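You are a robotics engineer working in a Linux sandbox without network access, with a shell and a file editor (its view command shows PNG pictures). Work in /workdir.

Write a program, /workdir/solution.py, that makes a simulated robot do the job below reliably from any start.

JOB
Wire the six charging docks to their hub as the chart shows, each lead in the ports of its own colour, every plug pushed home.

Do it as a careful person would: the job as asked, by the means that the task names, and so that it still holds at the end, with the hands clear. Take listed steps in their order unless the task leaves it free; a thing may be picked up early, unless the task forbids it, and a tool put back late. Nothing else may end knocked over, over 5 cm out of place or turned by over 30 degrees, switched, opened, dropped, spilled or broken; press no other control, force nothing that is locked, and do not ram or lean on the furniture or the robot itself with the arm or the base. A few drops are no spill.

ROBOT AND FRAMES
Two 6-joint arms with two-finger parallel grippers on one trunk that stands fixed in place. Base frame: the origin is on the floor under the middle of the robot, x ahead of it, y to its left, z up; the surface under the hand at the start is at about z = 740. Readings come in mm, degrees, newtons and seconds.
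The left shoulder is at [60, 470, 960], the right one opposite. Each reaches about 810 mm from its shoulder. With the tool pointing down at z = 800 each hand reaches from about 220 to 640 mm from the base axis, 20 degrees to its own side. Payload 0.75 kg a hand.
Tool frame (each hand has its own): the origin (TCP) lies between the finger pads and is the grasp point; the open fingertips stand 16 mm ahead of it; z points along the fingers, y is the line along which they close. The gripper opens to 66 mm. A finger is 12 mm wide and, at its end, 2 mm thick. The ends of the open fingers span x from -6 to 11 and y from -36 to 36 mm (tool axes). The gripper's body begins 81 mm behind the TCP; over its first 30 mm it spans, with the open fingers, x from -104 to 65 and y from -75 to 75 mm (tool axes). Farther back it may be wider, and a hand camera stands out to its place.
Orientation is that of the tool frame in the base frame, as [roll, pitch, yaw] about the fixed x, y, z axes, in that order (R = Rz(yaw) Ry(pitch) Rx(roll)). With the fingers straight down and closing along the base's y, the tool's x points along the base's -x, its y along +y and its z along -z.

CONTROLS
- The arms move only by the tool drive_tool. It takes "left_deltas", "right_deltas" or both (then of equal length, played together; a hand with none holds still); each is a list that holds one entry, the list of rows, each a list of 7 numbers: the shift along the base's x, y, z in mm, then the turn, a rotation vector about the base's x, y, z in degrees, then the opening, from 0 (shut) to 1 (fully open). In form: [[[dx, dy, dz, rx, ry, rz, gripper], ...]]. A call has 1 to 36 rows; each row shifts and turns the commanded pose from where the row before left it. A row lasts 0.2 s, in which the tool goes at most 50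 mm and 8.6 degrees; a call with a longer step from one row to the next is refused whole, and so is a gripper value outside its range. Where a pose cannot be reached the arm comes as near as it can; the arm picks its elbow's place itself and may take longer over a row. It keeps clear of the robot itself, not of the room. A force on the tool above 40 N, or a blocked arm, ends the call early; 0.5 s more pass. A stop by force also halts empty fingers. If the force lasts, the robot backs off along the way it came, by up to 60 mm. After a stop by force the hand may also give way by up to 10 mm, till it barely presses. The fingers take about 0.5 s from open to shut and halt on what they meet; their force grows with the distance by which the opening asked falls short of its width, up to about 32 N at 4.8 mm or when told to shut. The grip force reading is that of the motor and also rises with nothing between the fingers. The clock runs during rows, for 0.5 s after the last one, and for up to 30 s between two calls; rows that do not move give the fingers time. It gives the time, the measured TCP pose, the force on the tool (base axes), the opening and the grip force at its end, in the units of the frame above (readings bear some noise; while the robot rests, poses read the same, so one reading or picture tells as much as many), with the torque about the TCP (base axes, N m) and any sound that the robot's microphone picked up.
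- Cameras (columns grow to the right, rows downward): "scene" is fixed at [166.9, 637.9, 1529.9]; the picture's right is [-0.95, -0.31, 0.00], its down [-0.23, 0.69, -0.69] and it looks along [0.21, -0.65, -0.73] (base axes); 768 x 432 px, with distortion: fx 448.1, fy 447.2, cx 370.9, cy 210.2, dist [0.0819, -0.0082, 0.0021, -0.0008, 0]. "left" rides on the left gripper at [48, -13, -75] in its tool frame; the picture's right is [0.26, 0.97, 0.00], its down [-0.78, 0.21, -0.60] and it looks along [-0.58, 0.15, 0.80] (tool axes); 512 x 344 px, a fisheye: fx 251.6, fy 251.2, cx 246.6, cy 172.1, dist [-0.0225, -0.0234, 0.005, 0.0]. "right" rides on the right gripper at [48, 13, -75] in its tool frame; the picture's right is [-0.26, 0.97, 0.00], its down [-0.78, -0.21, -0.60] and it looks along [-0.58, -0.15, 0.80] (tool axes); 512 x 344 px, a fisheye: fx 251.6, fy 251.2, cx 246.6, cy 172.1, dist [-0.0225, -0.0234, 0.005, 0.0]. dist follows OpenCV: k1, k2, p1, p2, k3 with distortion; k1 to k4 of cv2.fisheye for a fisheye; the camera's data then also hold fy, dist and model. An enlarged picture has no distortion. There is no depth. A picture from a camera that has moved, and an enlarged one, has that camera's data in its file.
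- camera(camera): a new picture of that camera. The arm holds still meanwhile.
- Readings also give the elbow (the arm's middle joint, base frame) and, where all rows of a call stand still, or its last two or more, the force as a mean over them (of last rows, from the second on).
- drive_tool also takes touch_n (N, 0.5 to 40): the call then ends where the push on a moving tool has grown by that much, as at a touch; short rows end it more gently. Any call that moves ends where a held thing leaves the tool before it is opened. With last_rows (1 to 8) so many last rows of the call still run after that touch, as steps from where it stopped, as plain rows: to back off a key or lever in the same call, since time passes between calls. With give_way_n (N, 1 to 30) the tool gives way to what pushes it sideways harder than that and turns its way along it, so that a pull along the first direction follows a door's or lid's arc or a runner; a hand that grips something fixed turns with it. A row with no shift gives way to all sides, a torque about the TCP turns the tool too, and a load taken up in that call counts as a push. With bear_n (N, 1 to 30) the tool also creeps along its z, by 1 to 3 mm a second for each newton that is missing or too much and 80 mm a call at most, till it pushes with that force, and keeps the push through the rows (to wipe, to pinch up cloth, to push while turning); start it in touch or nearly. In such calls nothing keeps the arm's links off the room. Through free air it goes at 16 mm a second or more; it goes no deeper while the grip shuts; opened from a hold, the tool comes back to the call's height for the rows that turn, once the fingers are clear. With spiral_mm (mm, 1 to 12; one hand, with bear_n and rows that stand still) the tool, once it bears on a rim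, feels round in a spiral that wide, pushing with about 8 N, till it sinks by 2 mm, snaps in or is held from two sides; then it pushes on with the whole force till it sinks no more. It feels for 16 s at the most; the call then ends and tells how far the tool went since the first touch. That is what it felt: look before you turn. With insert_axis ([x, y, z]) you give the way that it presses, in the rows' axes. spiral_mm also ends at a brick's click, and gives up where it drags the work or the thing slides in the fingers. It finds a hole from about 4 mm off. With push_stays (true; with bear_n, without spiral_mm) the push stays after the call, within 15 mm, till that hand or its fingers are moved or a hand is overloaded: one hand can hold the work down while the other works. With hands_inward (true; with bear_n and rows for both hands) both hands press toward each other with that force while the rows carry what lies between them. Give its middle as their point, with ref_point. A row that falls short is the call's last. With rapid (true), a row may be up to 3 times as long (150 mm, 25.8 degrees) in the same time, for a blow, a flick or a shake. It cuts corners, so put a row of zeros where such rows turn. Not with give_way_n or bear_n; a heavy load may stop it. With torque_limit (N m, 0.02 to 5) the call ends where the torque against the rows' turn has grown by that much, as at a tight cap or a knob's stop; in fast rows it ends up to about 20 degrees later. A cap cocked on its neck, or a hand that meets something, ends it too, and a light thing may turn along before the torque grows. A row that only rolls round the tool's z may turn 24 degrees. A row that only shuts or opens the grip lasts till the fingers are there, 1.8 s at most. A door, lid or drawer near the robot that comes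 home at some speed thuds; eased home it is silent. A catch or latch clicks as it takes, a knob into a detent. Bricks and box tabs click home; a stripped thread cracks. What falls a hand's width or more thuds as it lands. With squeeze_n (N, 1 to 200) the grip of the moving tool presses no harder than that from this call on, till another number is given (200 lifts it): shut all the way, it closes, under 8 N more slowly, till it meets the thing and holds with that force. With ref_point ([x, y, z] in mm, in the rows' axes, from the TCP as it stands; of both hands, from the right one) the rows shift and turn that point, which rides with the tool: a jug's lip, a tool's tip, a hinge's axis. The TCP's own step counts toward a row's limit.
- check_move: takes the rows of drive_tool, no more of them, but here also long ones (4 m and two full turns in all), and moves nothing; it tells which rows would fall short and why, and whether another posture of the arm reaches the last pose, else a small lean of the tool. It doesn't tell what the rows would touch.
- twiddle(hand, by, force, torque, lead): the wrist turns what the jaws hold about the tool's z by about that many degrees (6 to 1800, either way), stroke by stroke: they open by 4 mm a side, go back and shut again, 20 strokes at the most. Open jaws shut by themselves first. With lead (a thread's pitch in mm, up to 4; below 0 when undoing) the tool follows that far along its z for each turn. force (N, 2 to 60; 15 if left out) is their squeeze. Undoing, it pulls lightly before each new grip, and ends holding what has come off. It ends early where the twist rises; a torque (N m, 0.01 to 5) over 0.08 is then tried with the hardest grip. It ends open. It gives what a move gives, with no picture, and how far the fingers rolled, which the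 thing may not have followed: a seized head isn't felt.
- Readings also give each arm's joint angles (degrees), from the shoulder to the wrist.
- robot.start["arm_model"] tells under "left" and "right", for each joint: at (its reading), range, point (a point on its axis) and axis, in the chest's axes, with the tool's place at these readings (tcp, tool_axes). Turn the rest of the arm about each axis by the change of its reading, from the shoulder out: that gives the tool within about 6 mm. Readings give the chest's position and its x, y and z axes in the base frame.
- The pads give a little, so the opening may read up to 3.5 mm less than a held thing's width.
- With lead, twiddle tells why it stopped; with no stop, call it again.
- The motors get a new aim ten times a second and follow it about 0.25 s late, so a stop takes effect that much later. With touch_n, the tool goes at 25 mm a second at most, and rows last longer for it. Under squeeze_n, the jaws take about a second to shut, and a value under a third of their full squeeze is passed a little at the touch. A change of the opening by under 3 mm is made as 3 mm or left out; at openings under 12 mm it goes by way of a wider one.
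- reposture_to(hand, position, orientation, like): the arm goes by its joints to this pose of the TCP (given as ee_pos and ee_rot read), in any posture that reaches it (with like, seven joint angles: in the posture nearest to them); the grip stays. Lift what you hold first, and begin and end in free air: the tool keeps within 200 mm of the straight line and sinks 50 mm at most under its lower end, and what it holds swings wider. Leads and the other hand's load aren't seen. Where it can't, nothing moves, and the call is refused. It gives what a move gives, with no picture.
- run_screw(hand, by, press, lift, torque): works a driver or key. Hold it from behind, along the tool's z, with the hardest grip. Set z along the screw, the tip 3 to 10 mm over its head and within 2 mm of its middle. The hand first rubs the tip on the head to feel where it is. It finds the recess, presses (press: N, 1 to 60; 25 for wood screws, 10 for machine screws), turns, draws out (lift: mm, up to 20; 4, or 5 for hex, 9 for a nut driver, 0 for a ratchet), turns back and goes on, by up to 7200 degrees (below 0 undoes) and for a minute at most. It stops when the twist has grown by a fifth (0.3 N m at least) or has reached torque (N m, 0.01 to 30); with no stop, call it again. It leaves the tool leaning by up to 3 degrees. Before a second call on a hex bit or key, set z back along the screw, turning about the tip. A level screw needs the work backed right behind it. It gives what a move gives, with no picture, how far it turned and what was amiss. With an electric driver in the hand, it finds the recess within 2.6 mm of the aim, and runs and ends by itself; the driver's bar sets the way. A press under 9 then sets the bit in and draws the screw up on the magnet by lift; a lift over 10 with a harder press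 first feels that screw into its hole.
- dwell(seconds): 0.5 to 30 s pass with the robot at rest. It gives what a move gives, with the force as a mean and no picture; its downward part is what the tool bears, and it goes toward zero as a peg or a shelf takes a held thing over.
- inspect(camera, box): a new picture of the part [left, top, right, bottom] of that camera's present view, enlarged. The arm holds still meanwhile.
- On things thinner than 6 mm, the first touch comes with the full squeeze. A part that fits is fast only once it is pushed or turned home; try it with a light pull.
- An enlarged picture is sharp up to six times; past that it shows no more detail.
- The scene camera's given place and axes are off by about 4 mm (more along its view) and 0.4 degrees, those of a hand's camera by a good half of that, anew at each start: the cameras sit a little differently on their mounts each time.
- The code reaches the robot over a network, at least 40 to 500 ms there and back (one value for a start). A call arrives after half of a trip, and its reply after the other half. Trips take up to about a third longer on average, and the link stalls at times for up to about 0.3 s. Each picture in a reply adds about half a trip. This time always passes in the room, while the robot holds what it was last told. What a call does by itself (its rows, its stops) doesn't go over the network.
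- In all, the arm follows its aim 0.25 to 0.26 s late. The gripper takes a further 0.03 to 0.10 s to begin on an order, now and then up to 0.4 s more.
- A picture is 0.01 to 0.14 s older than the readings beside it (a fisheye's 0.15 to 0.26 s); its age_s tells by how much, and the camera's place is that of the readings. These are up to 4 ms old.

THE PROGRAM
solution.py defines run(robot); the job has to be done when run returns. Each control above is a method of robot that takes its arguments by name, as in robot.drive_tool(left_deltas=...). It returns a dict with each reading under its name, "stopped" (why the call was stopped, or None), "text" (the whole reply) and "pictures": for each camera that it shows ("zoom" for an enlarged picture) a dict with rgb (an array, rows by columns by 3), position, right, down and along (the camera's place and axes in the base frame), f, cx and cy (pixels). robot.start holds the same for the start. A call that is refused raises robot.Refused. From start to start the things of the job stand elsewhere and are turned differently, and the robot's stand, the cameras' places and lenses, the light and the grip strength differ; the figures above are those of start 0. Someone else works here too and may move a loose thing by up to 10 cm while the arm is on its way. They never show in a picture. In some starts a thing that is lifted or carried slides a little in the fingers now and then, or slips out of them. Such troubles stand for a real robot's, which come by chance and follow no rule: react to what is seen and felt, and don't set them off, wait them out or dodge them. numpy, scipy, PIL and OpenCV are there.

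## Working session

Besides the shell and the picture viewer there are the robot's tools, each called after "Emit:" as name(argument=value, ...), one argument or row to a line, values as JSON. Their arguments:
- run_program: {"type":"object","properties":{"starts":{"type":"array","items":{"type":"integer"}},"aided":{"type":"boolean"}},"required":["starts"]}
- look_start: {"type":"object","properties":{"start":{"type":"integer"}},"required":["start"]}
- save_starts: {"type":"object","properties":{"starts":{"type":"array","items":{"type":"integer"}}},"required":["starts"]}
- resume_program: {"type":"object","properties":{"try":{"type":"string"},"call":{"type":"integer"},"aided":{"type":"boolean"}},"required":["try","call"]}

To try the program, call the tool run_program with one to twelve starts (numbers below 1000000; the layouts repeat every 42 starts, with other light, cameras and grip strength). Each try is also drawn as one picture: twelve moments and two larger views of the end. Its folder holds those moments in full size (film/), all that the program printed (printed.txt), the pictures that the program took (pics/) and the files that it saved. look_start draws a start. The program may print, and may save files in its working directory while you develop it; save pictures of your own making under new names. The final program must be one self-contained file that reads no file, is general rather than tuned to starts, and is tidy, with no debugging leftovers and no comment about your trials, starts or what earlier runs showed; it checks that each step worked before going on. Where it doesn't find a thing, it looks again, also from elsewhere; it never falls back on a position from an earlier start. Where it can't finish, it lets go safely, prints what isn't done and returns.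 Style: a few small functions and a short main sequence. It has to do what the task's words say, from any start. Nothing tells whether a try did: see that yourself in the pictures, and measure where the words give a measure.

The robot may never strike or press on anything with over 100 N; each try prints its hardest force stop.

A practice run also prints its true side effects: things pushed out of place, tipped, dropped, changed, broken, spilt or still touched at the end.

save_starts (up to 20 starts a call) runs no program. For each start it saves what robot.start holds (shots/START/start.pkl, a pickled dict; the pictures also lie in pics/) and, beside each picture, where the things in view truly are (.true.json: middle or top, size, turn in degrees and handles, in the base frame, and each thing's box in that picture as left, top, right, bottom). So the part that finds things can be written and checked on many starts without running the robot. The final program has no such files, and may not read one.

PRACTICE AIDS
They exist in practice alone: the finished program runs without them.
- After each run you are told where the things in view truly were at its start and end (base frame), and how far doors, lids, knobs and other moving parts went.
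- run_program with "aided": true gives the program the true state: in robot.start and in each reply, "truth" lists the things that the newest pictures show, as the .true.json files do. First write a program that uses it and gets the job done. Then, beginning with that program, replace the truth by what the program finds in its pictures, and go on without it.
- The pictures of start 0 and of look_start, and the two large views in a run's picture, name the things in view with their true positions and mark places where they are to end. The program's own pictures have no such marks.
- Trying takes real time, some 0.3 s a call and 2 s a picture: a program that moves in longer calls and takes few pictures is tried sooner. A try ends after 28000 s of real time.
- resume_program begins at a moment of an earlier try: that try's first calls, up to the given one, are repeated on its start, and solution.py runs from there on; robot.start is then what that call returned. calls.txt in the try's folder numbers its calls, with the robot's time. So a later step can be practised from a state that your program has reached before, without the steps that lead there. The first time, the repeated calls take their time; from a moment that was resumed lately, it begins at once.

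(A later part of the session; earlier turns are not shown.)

```bash
cd /workdir && cat parts/30_shapes.py parts/35_plan.py
```

```text
# ---------------------------------------------------------------- the things (mm)
# Frames have x into the port and z up; a port's origin is on its face, a plug's in the middle of its body.

TABLE, PORT_HEIGHT, PITCH = 740.0, 30.0, 36.0
NOSE, PLUG_HEIGHT = 15.0, 12.0
SEAT = pose([-NOSE, 0, 0])
PLUG_WIDTH = {"flat": 17.0, "round": 13.0}
ROUNDING = {"flat": 2.0, "round": 4.0}


def plate(width, height, radius, centre=(0, 0, 0)):
    """Rim of a rounded rectangle across x."""
    a = np.radians(np.arange(3.75, 360, 7.5))
    ring = np.c_[0 * a, np.cos(a), np.sin(a)]
    return centre + ring * radius + np.sign(ring) * [0, width / 2 - radius, height / 2 - radius]


def plug_shapes(colour, kind):
    width, r = PLUG_WIDTH[kind], ROUNDING[kind]
    body = [plate(width - 2 * (r - s), PLUG_HEIGHT - 2 * (r - s), s, (x, 0, 0))
            for a in np.radians(np.linspace(0, 89, 7)) for s, d in [(r * np.cos(a), r - r * np.sin(a))]
            for x in (NOSE - d, d - NOSE)]
    sleeve = [plate(8.4, 8.4, 4.2, (-NOSE, 0, 0)), plate(5.6, 5.6, 2.8, (-NOSE - 10, 0, 0))]
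    return [(colour, np.concatenate(body), 1), (colour, np.concatenate(sleeve), 1)]


def port_shapes(colour, kind, y=0.0):
    """The patch round a port, the mark on top of its housing, and the port's own rim."""
    if kind == "flat":
        patch, mark, hole = plate(28.2, 30.2, 2), plate(28.3, 25.2, 2)[:, ::-1] + [17.9, 0, 26.4], plate(13.7, 6, 0.1)
    else:
        patch, mark, hole = plate(24, 24, 12), plate(56, 12.1, 2)[:, ::-1] + [10.7, 0, 16.15], plate(7.2, 7.2, 3.6)
    return [(colour, patch + [0, y, 0], 1), (colour, mark + [0, y, 0], 1), (colour, hole + [0, y, 0], -1)]


HUB_Y = {colour: (2.5 - i) * PITCH for i, colour in enumerate(HUES)}
HUB = [shape for colour, y in HUB_Y.items() for shape in port_shapes(colour, "flat", y)[:2]]


# ---------------------------------------------------------------- getting about

STAND_EDGE, STAND_TOP = 186.0, 910.0
STATION = [(0.0, 26.0), (62.0, 175.0)]  # front and top of the housings and of the devices, in the hub's frame
STATION_END = 385.0


def hand(position, yaw=0.0, tilt=0.0):
    """Tool pose with the fingers down, tilted to point ahead, and the camera behind them."""
    return pose(position, euler("ZY", [yaw, -tilt]) @ np.diag([-1.0, 1, -1]))


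def finger(opening, side):
    """Corners of one finger in the tool's frame, from its tip up."""
    levels = ((16, -6, 6, 2), (-35, -25, 14, 22), (-60, -35, 24, 29))
    return np.array([[(x, side * (opening / 2 + y), z) for x in ends for y in (0, thick)] for z, *ends, thick in levels])


def hand_points(opening):
    """Points on the outside of the gripper, in the tool's frame."""
    body = np.array([(-35, 76, -80), (15, 76, -80), (-35, 76, -110), (-116, 30, -118), (-97, 30, -92),
                     (62, 22, -85), (52, 22, -72), (35, 35, -150), (-35, 35, -150), (35, 35, -200)])
    fingers = [np.linspace(*finger(opening, side)[:2], 6).reshape(-1, 3) for side in (1, -1)]
    return np.r_[body, body * [1, -1, 1], *fingers, finger(opening, 1)[2], finger(opening, -1)[2]]


class Bench:
    """The two arms and what is known of the workplace."""

    def __init__(self, robot):
        self.arms = [Arm(robot, side) for side in ("left", "right")]
        self.hub = pose([420, -60, TABLE + PORT_HEIGHT])
        self.ports, self.last_seen = {}, {}
        self.pushed, self.home = [], set()
        self.at_work, self.overview = None, None

    def clear(self, arm, q, opening, margin=3.0, plugs=()):
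        """Whether the gripper is clear of the station, the table, the robot's stand and these seated plugs."""
        local = hand_points(opening)
        points = carry(arm.forward(q), local)
        x, y, z = carry(inv(self.hub), points).T
        station = any(((abs(y) < STATION_END + margin) & (x > front - margin) & (z < top + margin)).any()
                      for front, top in STATION)
        for key in plugs:
            station |= (abs(carry(inv(self.ports[key]), points) + [22, 0, 10]) < [26, 14, 20]).all(axis=1).any()
        x, _, z = carry(arm.command(q), local).T
        stand = ((x < STAND_EDGE) & (z < STAND_TOP)).any()
        return not station and not stand and points[local[:, 2] < -50, 2].min() > TABLE + 14

    def posture(self, arm, poses, opening, wrist=10.0, plugs=()):
        """Joint angles at the first pose from which the arm can go straight on to the others, or None."""
        for first in sorted(arm.postures(poses[0]), key=lambda q: abs(q[3]) + 40 * (q[4] < 0)):
            qs = [arm.solve(T, first) for T in poses]
            if all((q > arm.limits[0]).all() and (q < arm.limits[1]).all() and q[2] - arm.zero[2] > 16
                   and wrist <= q[4] * np.sign(first[4]) < 110 and abs(q - first).max() < 50
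                   and self.clear(arm, q, opening, plugs=plugs) for q in qs):
                return first
        return None

    def swing(self, arm, q):
        """Swing to a posture, by way of a higher one if the direct way isn't clear."""
        start = arm.joints()
        middle, width = (start + q) / 2, max(arm.opening, 20)
        lowest = min(arm.tool()[2, 3], arm.forward(q)[2, 3], TABLE + 70) - 5
        for lift in (0, 40, 80, 130, 200):
            via = arm.solve(shifted(arm.forward(middle), [np.clip(330 - arm.forward(middle)[0, 3], -lift / 3, lift / 3), 0, lift]), middle)
            way = np.r_[np.linspace(start, via, 10)[2:], np.linspace(via, q, 10)[1:-2]]
            if all(self.clear(arm, p, width, 10) and arm.forward(p)[2, 3] > lowest for p in way):
                break
        log("swing", arm.side, lift, q)  # DBG
        if lift:
            arm.swing(via)
        arm.swing(q)

    def travel(self, arm, q):
        """Take this arm to a posture, with the other one out of its way."""
        if self.at_work not in (None, arm):
            self.park(self.at_work)
        self.at_work = arm
        self.swing(arm, q)

    def park(self, arm):
        self.swing(arm, self.posture(arm, [hand([320, 480 * arm.sign, 1020], 0, -10)], MAX_OPENING))
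        self.at_work = None

    def visit(self, poses, arms=None):
        """Take an open hand to the first of the poses that an arm can reach; gives that arm, or None."""
        for T in poses:
            for arm in arms or sorted(self.arms, key=lambda arm: -arm.sign * T[1, 3] - 60 * (arm is self.at_work)):
                q = self.posture(arm, [T], MAX_OPENING, 0)
                if q is not None:
                    self.travel(arm, q)
                    if arm.opening < MAX_OPENING:
                        arm.grip(MAX_OPENING)
                    return arm
        return None
```

```bash
cd /workdir && cat parts/40_find.py
```

```text
# ---------------------------------------------------------------- finding things


def find_hub(bench, arm):
    """A picture from high up that shows the hub, and the hub's pose in the camera's frame."""
    for y, tilt in ((80, 35), (200, 30), (0, 35), (80, 20)):
        if bench.visit([hand([310, y * arm.sign, 1000], 0, tilt)], [arm]):
            view = arm.look()
            starts = [inv(view.pose) @ pose([520, 0, TABLE + PORT_HEIGHT + z], turn([0, 0, yaw]))
                      for yaw in range(-12, 13, 4) for z in (-15, 15)]
            _, T = max((search(view, HUB, T, grid(7, 160, 300, 0), 4) for T in starts), key=lambda r: r[0])
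            T, match = fit(view, HUB, T, [20, 20, 20, 5, 5, 5], (6, 4, 3, 2, 1, 1))
            if match.mean() > 0.45:
                return view, T
    raise Setback("the hub was not found")


def adjust(sights, hub):
    """Find the arms' joint errors, their cameras' mounts and the hub's pose that explain all sights of the hub."""
    arms = list(sights)

    def unpack(x):
        return pose([*x[:2], TABLE + PORT_HEIGHT], turn([0, 0, x[2]])), zip(arms, x[3:].reshape(-1, 2, 6))

    def misses(x):
        (hub, parts), out = unpack(x), []
        for arm, (error, mount) in parts:
            out += [error / [1, 1, 1, 4, 4, 4], mount / [1.5, 1.5, 1.5, 0.3, 0.3, 0.3]]
            for q, T in sights[arm]:
                seen = arm.forward(q + error) @ nudged(arm.read_mount, mount) @ T
                out.append(step_between(hub, seen) / [1, 1, 1, 0.4, 0.4, 0.4])
        return np.concatenate(out)

    found = least_squares(misses, np.r_[hub[:2, 3], np.zeros(1 + 12 * len(arms))], loss="soft_l1", f_scale=2, max_nfev=30)
    hub, parts = unpack(found.x)
    for arm, (error, mount) in parts:
        arm.error, arm.mount = error, nudged(arm.read_mount, mount)
    log("adjust", found.x, np.sqrt(np.mean(found.fun ** 2)))  # DBG
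    return hub


def calibrate(bench):
    """Look at the hub with both hands from several sides, to place it and to correct the arms' readings."""
    sights = {}
    for arm in bench.arms:
        view, T = find_hub(bench, arm)
        sights[arm] = [(view.joints, T)]
        bench.hub = adjust(sights, view.pose @ T)
        for x, y, z, yaw, tilt in ((-130, 0, 130, 0, 40), (-110, 70, 70, -25, 25), (-110, -50, 70, 25, 25),
                                   (-100, 0, 65, 0, 25), (-60, 0, 150, 0, 10)):
            spot = bench.hub @ hand([x, y * arm.sign, z], yaw * arm.sign, tilt)
            if bench.visit([shifted(spot, [-k, k * arm.sign, 0]) for k in range(0, 150, 15)], [arm]):
                view = arm.look(bench.hub[:3, 3], 230)
                _, T = search(view, HUB, inv(view.pose) @ bench.hub, grid(3, 15, 15, 9), 3)
                T, match = fit(view, HUB, T, [10, 10, 10, 3, 3, 3], (4, 2, 1, 0.5, 0.5))
                if match.mean() > 0.3:
                    sights[arm].append((view.joints, T))
                    bench.hub = adjust(sights, bench.hub)
    bench.ports.update({(colour, "flat"): bench.hub @ pose([0, y, 0]) for colour, y in HUB_Y.items()})


def find_docks(bench):
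    """Find each dock's port by its coloured marks, on either side of the hub."""
    for y in (-250, 250, -190, 190, -330, 330):
        missing = [colour for colour in HUES if (colour, "round") not in bench.ports]
        arm = missing and bench.visit([bench.hub @ hand([-120, y, 150], 0, 35)])
        if not arm:
            continue
        wide = arm.look()
        for colour in missing:
            shapes, row = port_shapes(colour, "round"), bench.hub @ pose([0, 290 * np.sign(y), 0])
            score, T = search(wide, shapes[:2], inv(wide.pose) @ row, grid(3, 30, 160, 6), 2.5)
            if score > 0.5:
                view = arm.look(carry(wide.pose, T[:3, 3]), 100)
                T, match = fit(view, shapes, inv(view.pose) @ wide.pose @ T, [5, 5, 5, 1, 1, 2], (4, 2, 1, 0.5, 0.5))
                log("dock", colour, round(score, 2), step_between(bench.hub, view.pose @ T)[:3], match)  # DBG
                if match[0] > 0.6:
                    bench.ports[colour, "round"] = pose((view.pose @ T)[:3, 3], bench.hub[:3, :3])


def on_table(view, colour, x, y):
    """How surely the picture shows this colour at these places on the table."""
    places = np.dstack([x, y, np.full_like(x, TABLE + PLUG_HEIGHT / 2)])
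    return sample(view.mask(colour), view.pixels(carry(inv(view.pose), places)))


def clutter(view, colour, plug, xs, ys):
    """How much of an area, given in a plug's frame, is taken up by the other leads."""
    x, y, _ = carry(plug, np.dstack(np.meshgrid(xs, ys, [0]))).T
    return sum(on_table(view, other, x, y).mean() for other in HUES if other != colour)


def blots(view, colour):
    """Places on the table where this colour lies thicker than a cord."""
    x, y = np.meshgrid(np.arange(150, 780, 1.5), np.arange(-850, 850, 1.5))
    depth = cv2.distanceTransform((on_table(view, colour, x, y) > 0.5).astype(np.uint8), cv2.DIST_L2, 5) * 1.5
    count, labels, stats, middles = cv2.connectedComponentsWithStats((depth > 4.5).astype(np.uint8))
    return [np.r_[middles[i] * 1.5 + [150, -850], TABLE + PLUG_HEIGHT / 2]
            for i in range(1, count) if 3 < stats[i, cv2.CC_STAT_AREA] < 600]


def free_outline(view, T, points, owner):
    """The parts of a plug's outline where body, sleeve and cord don't run into each other."""
    pixels, margin = view.pixels(carry(T, points)), 0.3 * view.scale(T[:3, 3])
    body = np.r_[points[owner == 0], plate(8, 8, 4, (-NOSE, 0, 0))]
    tail = np.r_[points[owner == 1], plate(4, 4, 2, (-NOSE - 13, 0, 0))]
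    end = (points[:, 0] < -NOSE - 9.9) & (abs(points[:, 1]) < 1.8)
    return ~np.where(owner == 0, covered(view, carry(T, tail), pixels, margin),
                     covered(view, carry(T, body), pixels, margin) | end)


def refit_lying(view, colour, kind, plug, reach):
    """Match and pose of a plug that lies within reach mm of this pose."""
    shapes = plug_shapes(colour, kind)
    _, T = search(view, shapes, inv(view.pose) @ plug, grid(2, reach, reach, 0) @ plug[:3, :3], 1.5)
    T, match = fit(view, shapes, T, [3, 3, 3, 12, 5, 5], (3, 2, 1, 1, 0.5), free_outline)
    return 0.7 * match[0] + 0.3 * match[1], view.pose @ T


def fit_lying(view, colour, kinds, middle):
    """Match, kind and pose of a plug that lies on the table about here."""
    results = []
    for kind, roll in [("round", 0), *[("flat", roll) for roll in (0, 30, -30, 90)]]:
        if kind in kinds and not (roll and max(r[0] for r in results) > 0.85):
            shapes, shifts = plug_shapes(colour, kind), grid(2, 8, 8, 0) @ turn([roll, 0, 0])
            starts = [pose(middle + [0, 0, 2.5 * bool(roll)], euler("ZX", [yaw, roll])) for yaw in range(0, 360, 15)]
            _, T = max((search(view, shapes, inv(view.pose) @ T, shifts, 1.5) for T in starts), key=lambda r: r[0])
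            for half_turn in (np.eye(4), pose(rotation=euler("XZX", [-roll, 180, roll]))):
                match, plug = refit_lying(view, colour, kind, view.pose @ T @ half_turn, 6)
                results.append((match - 0.1 * bool(roll), kind, plug))
    best = max(results, key=lambda r: r[0])
    log("lying", colour, best[1], np.array([m for m, k, _ in results]), best[2][:3, 3], rpy(best[2]))  # DBG
    return best


def find_plug(bench, colour, kind):
    """Pose of a loose plug and a close picture of it; the table is searched from where it was last seen outward."""
    port, seated = bench.ports[colour, kind], [k for k in PLUG_WIDTH if k != kind and (colour, k) in bench.home]
    guess = bench.last_seen.get((colour, kind), carry(port, [-130, 0.3 * (port[1, 3] - bench.hub[1, 3]), 0]))
    spots = [(x, y, tilt, ahead) for y in range(-600, 601, 150)
             for x, tilt, ahead in ((320, -15, 290), (320, 12, 420), (390, 18, 560))]
    tried, doubtful = [], []
    for x, y, tilt, _ in sorted(spots, key=lambda s: norm(guess[:2] - [s[3], s[1]]))[:18]:
        arm = bench.visit([hand([x, y, 1000], 0, tilt)])
        if arm is None:
            continue
        TAG[0] = "wide"  # DBG
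        bench.overview = arm.look()
        TAG[0] = "blot"  # DBG
        for middle in sorted(blots(bench.overview, colour), key=lambda m: norm(m - guess)):
            x, y, _ = carry(inv(bench.hub), middle)
            if (x < -5 or abs(y) > STATION_END) and sum(norm(middle - m) < 15 for m in tried) < 4:
                tried.append(middle)
                view = arm.look(middle, 90)
                match, found, plug = fit_lying(view, colour, set(PLUG_WIDTH) - set(seated), middle)
                if match > 0.35 and abs(plug[2, 3] - TABLE - 8) < 9:
                    bench.last_seen[colour, found] = middle
                    if found == kind:
                        if match > 0.6 or any(norm(plug[:3, 3] - p[:3, 3]) < 5 and plug[:3, 0] @ p[:3, 0] > 0.97 for p in doubtful):
                            return plug, view
                        doubtful.append(plug)
    raise Setback("it was not found")
```

```bash
cd /workdir && cat parts/50_work.py; cat dbg.py
```

```text
# ---------------------------------------------------------------- taking a plug and laying it down

HOVER = 55.0
TILTS = (25, 30, 20, 35, 40, 45)
HOLDS = (-1, -5, -9, 3, -20, 8, -33)  # places along a plug to take it by; with the first four it can be plugged in


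def grip_pose(tilt, lean=0.0, twist=0.0, along=HOLDS[0], opening=28.0):
    """The tool's pose in the frame of a lying plug, with the fingertips on the table."""
    R = euler("ZX", [twist, lean]) @ hand((0, 0, 0), 0, tilt)[:3, :3]
    tips = np.r_[finger(opening, 1)[0], finger(opening, -1)[0]] - [0, 0, 12]
    return pose([along, 0, -PLUG_HEIGHT / 2 - (tips @ R[2]).min()], R) @ pose([0, 0, -12])


def levelled(plug):
    """The frame in which a plug is gripped: level, and half a plug's height above the table."""
    return pose([*plug[:2, 3], TABLE + PLUG_HEIGHT / 2], turn([0, 0, np.degrees(np.arctan2(plug[1, 0], plug[0, 0]))]))


def roll_of(plug):
    """How far a plug is rolled off its broad side."""
    return (np.degrees(np.arctan2(plug[2, 1], plug[2, 2])) + 90) % 180 - 90


def way_in(bench, key, grip):
    """Tool poses for plugging in: beside the port's axis, on it, home, and lifted off."""
    port, mate = bench.ports[key], bench.ports.get((key[0], "round" if key[1] == "flat" else "flat"), bench.hub)
    aside = 32 * np.sign(mate[1, 3] - port[1, 3])
    return [port @ pose(shift) @ SEAT @ grip for shift in ([-55, aside, 18], [-38, 0, 0], [0, 0, 0], [-10, 0, 55])]


def way_down(place, grip):
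    return [shifted(place @ grip, [0, 0, HOVER]), place @ grip]


def direct_grips(bench, key):
    """Arms and tilts with which a plug can be put into its port, the best first."""
    return [(arm, tilt) for tilt in TILTS for arm in bench.arms
            if bench.posture(arm, way_in(bench, key, grip_pose(tilt)), 20, 12) is not None]


def choose_grip(bench, key, plug, view):
    """Arm, posture and (tilt, lean, twist, along) to take a plug with; and whether that serves to plug it in."""
    level, roll = levelled(plug), roll_of(plug) * (key[1] == "flat")
    sides = np.outer([1, -1], PLUG_WIDTH[key[1]] / 2 + np.arange(-2, 8)).ravel()
    crowded = [clutter(view, key[0], level, x + np.arange(-9, 10), sides) for x in HOLDS]
    along = HOLDS[np.argmin(crowded + 0.004 * np.arange(len(HOLDS)) ** 2)]
    log("crowded", np.array(crowded), along, round(roll))  # DBG
    usual = np.clip((roll + 45) % 90 - 45, -24, 24) * 0.8 * (abs(roll) > 6)
    direct = direct_grips(bench, key) if abs(roll) < 45 and along in HOLDS[:4] else []
    options = [(arm, (tilt, usual + lean, 0, along), True) for leans in ((0,), (6, -6), (12, -12))
               for arm, tilt in direct for lean in leans]
    others = [(tilt, lean, twist + back, along) for tilt in (20, 10, 0, 32, 44) for lean in (0, 8, -8, 15, -15, 22, -22)
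              for twist in (0, 15, -15, 30, -30) for back in (0, 180)]
    others.sort(key=lambda g: abs(g[0] - 20) / 4 + abs(g[1]) + abs((g[2] + 90) % 180 - 90) * 0.7 + g[2] / 60)
    options += [(arm, angles, False) for angles in others for arm in bench.arms]
    for plugs in (bench.home, ()):
        for arm, angles, serves in options:
            q = bench.posture(arm, way_down(level, grip_pose(*angles)), 30, plugs=plugs)
            if q is not None:
                return arm, q, angles, serves
    raise Setback("no hand can take it where it lies")


def pick(arm, key, plug, angles):
    """Take a plug off the table from above it; gives its expected pose in the hand camera's frame."""
    side, depth = np.median(arm.pad_sides or [0]), np.median(arm.pad_depths or [0])
    opening = PLUG_WIDTH[key[1]] + (10 if arm.pad_sides else 18) + 12 * abs(np.sin(np.radians(angles[2])))
    grip, arm.opening = grip_pose(*angles, opening) @ pose([0, -side, 0]), 50
    arm.move(shifted(levelled(plug) @ grip, [0, 0, 32]))
    TAG[0] = "hover"  # DBG
    match, seen = refit_lying(arm.look(plug[:3, 3], 75), *key, plug, 12)
    log("hover", round(match, 2), step_between(plug, seen))  # DBG
    if match < 0.3 or seen[:3, 0] @ plug[:3, 0] < 0.96:
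        raise Setback("it doesn't lie as it was seen")
    goal, arm.opening = levelled(seen) @ grip, opening
    goal[2, 3] += seen[2, 3] - TABLE - PLUG_HEIGHT / 2
    arm.move(shifted(goal, [0, 0, 15]), speed=4)
    arm.move(shifted(goal, [0, 0, depth - 3 * (not arm.pad_depths) - 1.5]), speed=5, free=False)
    show(arm, goal, "down")  # DBG
    if abs(angles[1]) < 10:
        arm.pad_depths.append(min(arm.tool()[2, 3] - goal[2, 3], depth + 3))
    arm.grip(0)
    show(arm, goal, "shut")  # DBG
    held = inv(arm.tool()) @ shifted(seen, [0, 0, depth])
    arm.move(shifted(goal, [0, 0, 12] - 15 * levelled(plug)[:3, 0]), shifted(goal, [0, 0, HOVER]), speed=10)
    if not holds(arm):
        raise Setback("the fingers missed it")
    return inv(arm.mount) @ pose([held[0, 3], side, held[2, 3]], inv(grip_pose(angles[0]))[:3, :3])


def holds(arm):
    return arm.opening == 0 and arm.get("grip_width") > 1.5


def lay_down(bench, arm, key, angles, tip=False):
    """Lay the held plug on a bare spot from which it can be plugged in; with tip, so that it falls flat."""
    port, direct = bench.ports[key], direct_grips(bench, key)

    def cost(place):
        crowded = clutter(bench.overview, key[0], place, np.arange(-30, 27, 3), np.arange(-22, 23, 3))
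        tether = [norm(place[:3, 3] - bench.ports[k][:3, 3]) - 300 for k in bench.home if k[0] == key[0]]
        return norm(place[:3, 3] - port[:3, 3]) + 2000 * crowded + 40 * abs(place[1, 0]) + 10 * max(tether + [0])

    places = sorted((port @ pose([ahead, aside, PLUG_HEIGHT / 2 - PORT_HEIGHT], turn([0, 0, yaw])) for yaw in (0, 45, -45, 90, -90)
                     for ahead in range(-85, -215, -30) for aside in range(-180, 181, 30)), key=cost)
    grips = [grip_pose(angles[0], lean, 180 * (angles[2] > 90), angles[3], 18) for lean in ((40, -40) if tip else (0,))]
    for strict in (True, False):
        for place in places:
            if strict and all(bench.posture(a, way_down(place, grip_pose(t)), 30) is None for a, t in direct):
                continue
            for grip in grips:
                q = bench.posture(arm, way_down(place, grip), 30)
                if q is not None:
                    log("lay down", carry(inv(port), place[:3, 3]), rpy(place), strict, tip)  # DBG
                    bench.travel(arm, q)
                    return release(bench, arm, key, place @ grip)
    raise Setback("there is no place to lay it down")


def release(bench, arm, key, goal):
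    """Lower the hand to the goal, let go and rise again."""
    bench.last_seen[key] = goal[:3, 3]
    arm.move(shifted(goal, [0, 0, np.median(arm.pad_depths or [0]) + 2]), speed=8, free=False)
    arm.grip(30)
    arm.move(shifted(goal, [0, 0, HOVER]), speed=10)


# ---------------------------------------------------------------- plugging in

OFFSETS = ((0, 0), (0, 0), (0, 1.3), (0, -1.3), (1, 0), (-1, 0))
FORCES = (0, 8, 14, 19, 23, 27, 30)


def between_fingers(view, T, points, owner):
    """The parts of a held plug's outline that the fingers neither hide nor shade."""
    return free_outline(view, T, points, owner) & ~((abs(points[:, 1]) > 4) & (abs(points[:, 0]) < 12))


def measure_held(arm, key, expected):
    """Pose of the held plug in the hand camera's frame."""
    if not holds(arm):
        raise Setback("it is not in the fingers")
    TAG[0] = "held"  # DBG
    view, shapes = arm.look(carry(arm.tool() @ arm.mount @ expected, [-3, 0, 0]), 60), plug_shapes(*key)
    results = []
    for pitch in (0, -10, 10, -22, 22):
        _, T = search(view, shapes, nudged(expected, [0, 0, 0, 0, pitch, 0]), grid(1, 6, 2 if arm.pad_sides else 6, 2), 1.2)
        T, match = fit(view, shapes, expected, [3, 3, 2, 2 if key[1] == "flat" else 10, 8, 1], seen=between_fingers, start=T)
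        results.append((match.mean(), T))
        if match.mean() > 0.85:
            break
    match, T = max(results, key=lambda r: r[0])
    log("held", np.array([m for m, _ in results]), step_between(np.eye(4), inv(expected) @ T), arm.get("grip_width"))  # DBG
    LOG[-1].update(H=T, H0=expected, key=key)  # DBG
    if match < 0.45 or abs(arm.get("grip_width") - PLUG_WIDTH[key[1]] + 1.2) > 1.8:
        raise Setback("it doesn't sit well in the fingers")
    arm.pad_sides.append((arm.mount @ T)[1, 3])
    if key[1] == "round":
        T = nudged(T, [0, 0, 0, -roll_of(grip_pose(25) @ arm.mount @ T), 0, 0])
    return T


def measure_port(view, key, port, seen=None):
    """Match and pose of a port that is expected about here."""
    shapes = port_shapes(*key)
    _, T = search(view, shapes, inv(view.pose) @ port, grid(1, 6, 7, 5), 1.2)
    T, match = fit(view, shapes, T, [4, 4, 4, 0.6, 0.6, 0.6], seen=seen)
    log("port", step_between(port, view.pose @ T)[:3], match)  # DBG
    LOG[-1].update(T=T, key=key)  # DBG
    return np.sort(match)[1:].mean(), pose((view.pose @ T)[:3, 3], port[:3, :3])


def push(arm, port, seat):
    """Push the held plug along the port's axis, harder and harder; True once it has gone in."""
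    axis, snapped = port[:3, 0], False

    def depth():
        return (arm.tool()[:3, 3] - seat[:3, 3]) @ axis

    for force in FORCES:
        goal = shifted(seat, axis * np.clip(depth() + 2, -7, 0))
        q = arm.solve(goal, arm.joints())
        way = np.sign(q - arm.solve(shifted(goal, -5 * axis), q))
        step = step_between(arm.aim, arm.command(q + arm.strain(q, port[:3, 3], force * axis), way))
        went = arm.send([stepped(arm.aim, step * min(k / 3, 1)) for k in range(1, 6)])
        log("  push", force, step_between(seat, arm.tool())[:3], arm.get("ft_force"), notes(arm.reading) or "")  # DBG
        snapped = "snap" in arm.reading["text"]
        if snapped or not went or norm(arm.get("ft_force")) > 35:
            break
    arm.move(arm.tool(), free=False)
    LOG[-1].update(snapped=snapped, seat=arm.tool() @ arm.mount)  # DBG
    return snapped or depth() > -3


def let_go(arm, key, port):
    arm.grip(PLUG_WIDTH[key[1]] + 10)
    arm.move(shifted(arm.tool(), port[:3, :3] @ [-10, 0, HOVER]), speed=8)


def insert(bench, arm, key, expected):
    """Put the held plug into its port and let go of it; a miss is drawn back and tried a little aside."""
    port, half = bench.ports[key], PLUG_WIDTH[key[1]] / 2

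    def past_fingers(view, T, points, owner):
        return (abs(points[:, 1] * arm.sign - 5.5) < half + 5) & (points[:, 2] > -12.5)

    def way(held):
        poses = way_in(bench, key, inv(arm.mount @ held))
        return poses, bench.posture(arm, poses, 20, 6)

    _, q = way(expected)
    if q is None:
        raise Setback("the port is out of reach with this grip")
    bench.travel(arm, q)
    for dy, dz in OFFSETS:
        held = measure_held(arm, key, expected)
        (aside, ahead, _, _), q = way(held)
        if q is None:
            raise Setback("it has slid too far in the fingers")
        arm.move(ahead, speed=8)
        TAG[0] = "port"  # DBG
        match, seen = measure_port(arm.look(carry(port, [0, 0, 3]), 80), key, port, past_fingers)
        if match > 0.4:
            seat = seen @ pose([0, dy, dz]) @ SEAT @ inv(arm.mount @ held)
            arm.move(shifted(seat, -24 * port[:3, 0]), speed=5)
            arm.move(shifted(seat, -14 * port[:3, 0]), speed=3)
            log("  from", step_between(seat, arm.tool()))  # DBG
            bench.pushed.append(key)
            if push(arm, seen, seat):
                return let_go(arm, key, port)
        arm.move(ahead, aside, speed=6)
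    raise Setback("it doesn't go in")


def look_at_port(bench, key):
    """Look down on a port; gives its pose and the gap between it and its plug (None if the port is empty)."""
    port, shapes = bench.ports[key], plug_shapes(*key)
    arm, tilt = direct_grips(bench, key)[0]
    bench.visit([way_in(bench, key, grip_pose(tilt))[3]], [arm])
    TAG[0] = "check"  # DBG
    view = arm.look(carry(port, [-12, 0, 5]), 95)
    match, seen = measure_port(view, key, port)
    seat = inv(view.pose) @ (seen if match > 0.25 else port) @ SEAT
    score, plug = search(view, shapes, seat @ pose([-3, 0, 0]), grid(0.5, 5, 1.5, 0), 1.0)
    plug, sure = fit(view, shapes, seat, [5, 1, 0.3, 1 if key[1] == "flat" else 15, 1, 3], seen=free_outline, start=plug)
    log("home?", round(score, 2), step_between(np.eye(4), inv(seat) @ plug), sure)  # DBG
    return view.pose @ seat @ inv(SEAT), -(inv(seat) @ plug)[0, 3] if score > 0.2 else None


def press_home(bench, key, port, gap):
    """Take hold of a plug that stands off its port, and push it home."""
    arm, tilt = direct_grips(bench, key)[0]
    seat = port @ SEAT @ grip_pose(tilt) @ pose([0, -np.median(arm.pad_sides or [0]), 0])
    arm.opening = PLUG_WIDTH[key[1]] + 10
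    arm.move(shifted(seat, port[:3, :3] @ [-gap - 2, 0, 22]), speed=8)
    arm.move(shifted(seat, port[:3, :3] @ [-gap - 2, 0, 0]), speed=5, free=False)
    arm.grip(0)
    log("PRESS", key, arm.get("grip_width"))  # DBG
    bench.pushed.append(key)
    try:
        push(arm, port, seat)
    finally:
        let_go(arm, key, port)


# ---------------------------------------------------------------- the job


def fetch(bench, key):
    """Take a loose plug and plug it in, or lay it down where it can be taken better."""
    plug, view = find_plug(bench, *key)
    arm, q, angles, serves = choose_grip(bench, key, plug, view)
    log("GRIP", key, arm.side, angles, serves, arm.reading["t"])  # DBG
    bench.travel(arm, q)
    try:
        held = pick(arm, key, plug, angles)
        if serves:
            insert(bench, arm, key, held)
    finally:
        if holds(arm):
            lay_down(bench, arm, key, angles, key[1] == "flat" and 8 < arm.get("grip_width") < 13)


def recover(bench):
    """After a setback, set down whatever the working hand still holds, and raise it."""
    arm = bench.at_work
    with suppress(Setback):
        if arm and holds(arm):
            arm.move(shifted(arm.tool(), [0, 0, TABLE + 20 - arm.tool()[2, 3]]), speed=6, free=False)
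    with suppress(Setback):
        if arm and arm.tool()[2, 3] < TABLE + HOVER:
            arm.grip(max(arm.opening, 30))
            arm.move(shifted(arm.tool(), [0, 0, TABLE + HOVER + 15 - arm.tool()[2, 3]]), speed=10)


def connect(bench, key):
    """Bring one plug home from wherever it is, and see that it is."""
    bench.home.discard(key)
    for _ in range(8):
        try:
            port, gap = look_at_port(bench, key) if key in bench.pushed else (None, None)
            if gap is None:
                fetch(bench, key)
            elif gap > 0.8:
                press_home(bench, key, port, gap)
            else:
                return bench.home.add(key)
        except Setback as setback:
            log("SETBACK", setback)  # DBG
            recover(bench)


def nearest_first(bench, kind):
    """The plugs of one kind, those next to the ports first, so that no cord is drawn over the rest."""
    keys = [key for key in bench.ports if key[1] == kind]
    for key in keys:
        with suppress(Setback):
            find_plug(bench, *key)
    return sorted(keys, key=lambda key: -bench.last_seen.get(key, [0])[0])


def run(robot):
    bench = Bench(robot)
    try:
        for arm in bench.arms:
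            bench.park(arm)
        calibrate(bench)
        find_docks(bench)
        LOG[0].update(hub=bench.hub, ports=bench.ports)  # DBG
        for kind in PLUG_WIDTH:
            for key in nearest_first(bench, kind):
                connect(bench, key)
                log("RESULT", key, key in bench.home)  # DBG
        for _ in range(3):
            pushes = len(bench.pushed)
            log("PASS")  # DBG
            for key in sorted(bench.ports, key=lambda key: bench.ports[key][1, 3]):
                connect(bench, key)
            if len(bench.pushed) == pushes:
                break
        bench.park(bench.at_work)
    except Setback as setback:
        print("Stopped:", setback)
        recover(bench)
    finally:  # DBG
        save()  # DBG
    missing = [f"{colour} {kind}" for colour in HUES for kind in PLUG_WIDTH if (colour, kind) not in bench.home]
    print("Not plugged in: " + ", ".join(missing) if missing else "All twelve plugs are home.")


import pickle, time, glob
np.set_printoptions(precision=2,suppress=True,linewidth=200,legacy='1.25')
LOG=[]; TAG=['']; TXT=[]
def log(*a): TXT.append(f'[{len(LOG)-1}] '+' '.join(str(x) for x in a))
def keep(a,v): LOG.append(dict(tag=TAG[0],cam=a.side,pic={k:x for k,x in v.picture.items() if k!='rgb'},pose=v.pose,mount=a.mount,tool=a.tool(),q=a.joints(),w=float(a.get('grip_width')),t=a.reading['t']))
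def show(a,G=None,t=''): log(t,a.reading['t'],'' if G is None else step_between(G,a.tool())[:3],'F',a.get('ft_force'),'w',a.get('grip_width'),a.reading['stopped'] or '',notes(a.reading) or '')
def save():
    pickle.dump(LOG,open('log.pkl','wb')); open('log.txt','w').write('\n'.join(TXT)+'\n')
    print({k:sum(k in t for t in TXT) for k in ('GRIP','  from','SETBACK','STOPPED','PRESS','lay down')})
def notes(r): return [x for x in r['text'].split('\n') if not x.startswith(('left_','right_','t:','chest','left joints','right joints'))]
def rpy(T): return Rotation.from_matrix(T[:3,:3]).as_euler('xyz',degrees=True)
def load(run):
    run=glob.glob(f'/workdir/runs/{run}')[0]; L=pickle.load(open(run+'/log.pkl','rb'))
    fs=[f for f in sorted(glob.glob(run+'/pics/*.png'),key=lambda f:int(f.split('/')[-1].split('_')[0])) if '/000_' not in f]
    for e,f in zip(L,fs): e['file']=f
    return L
def getview(e):
    v=View(dict(e['pic'],rgb=cv2.imread(e['file'])[...,::-1])); v.pose=e['pose']; return v
```

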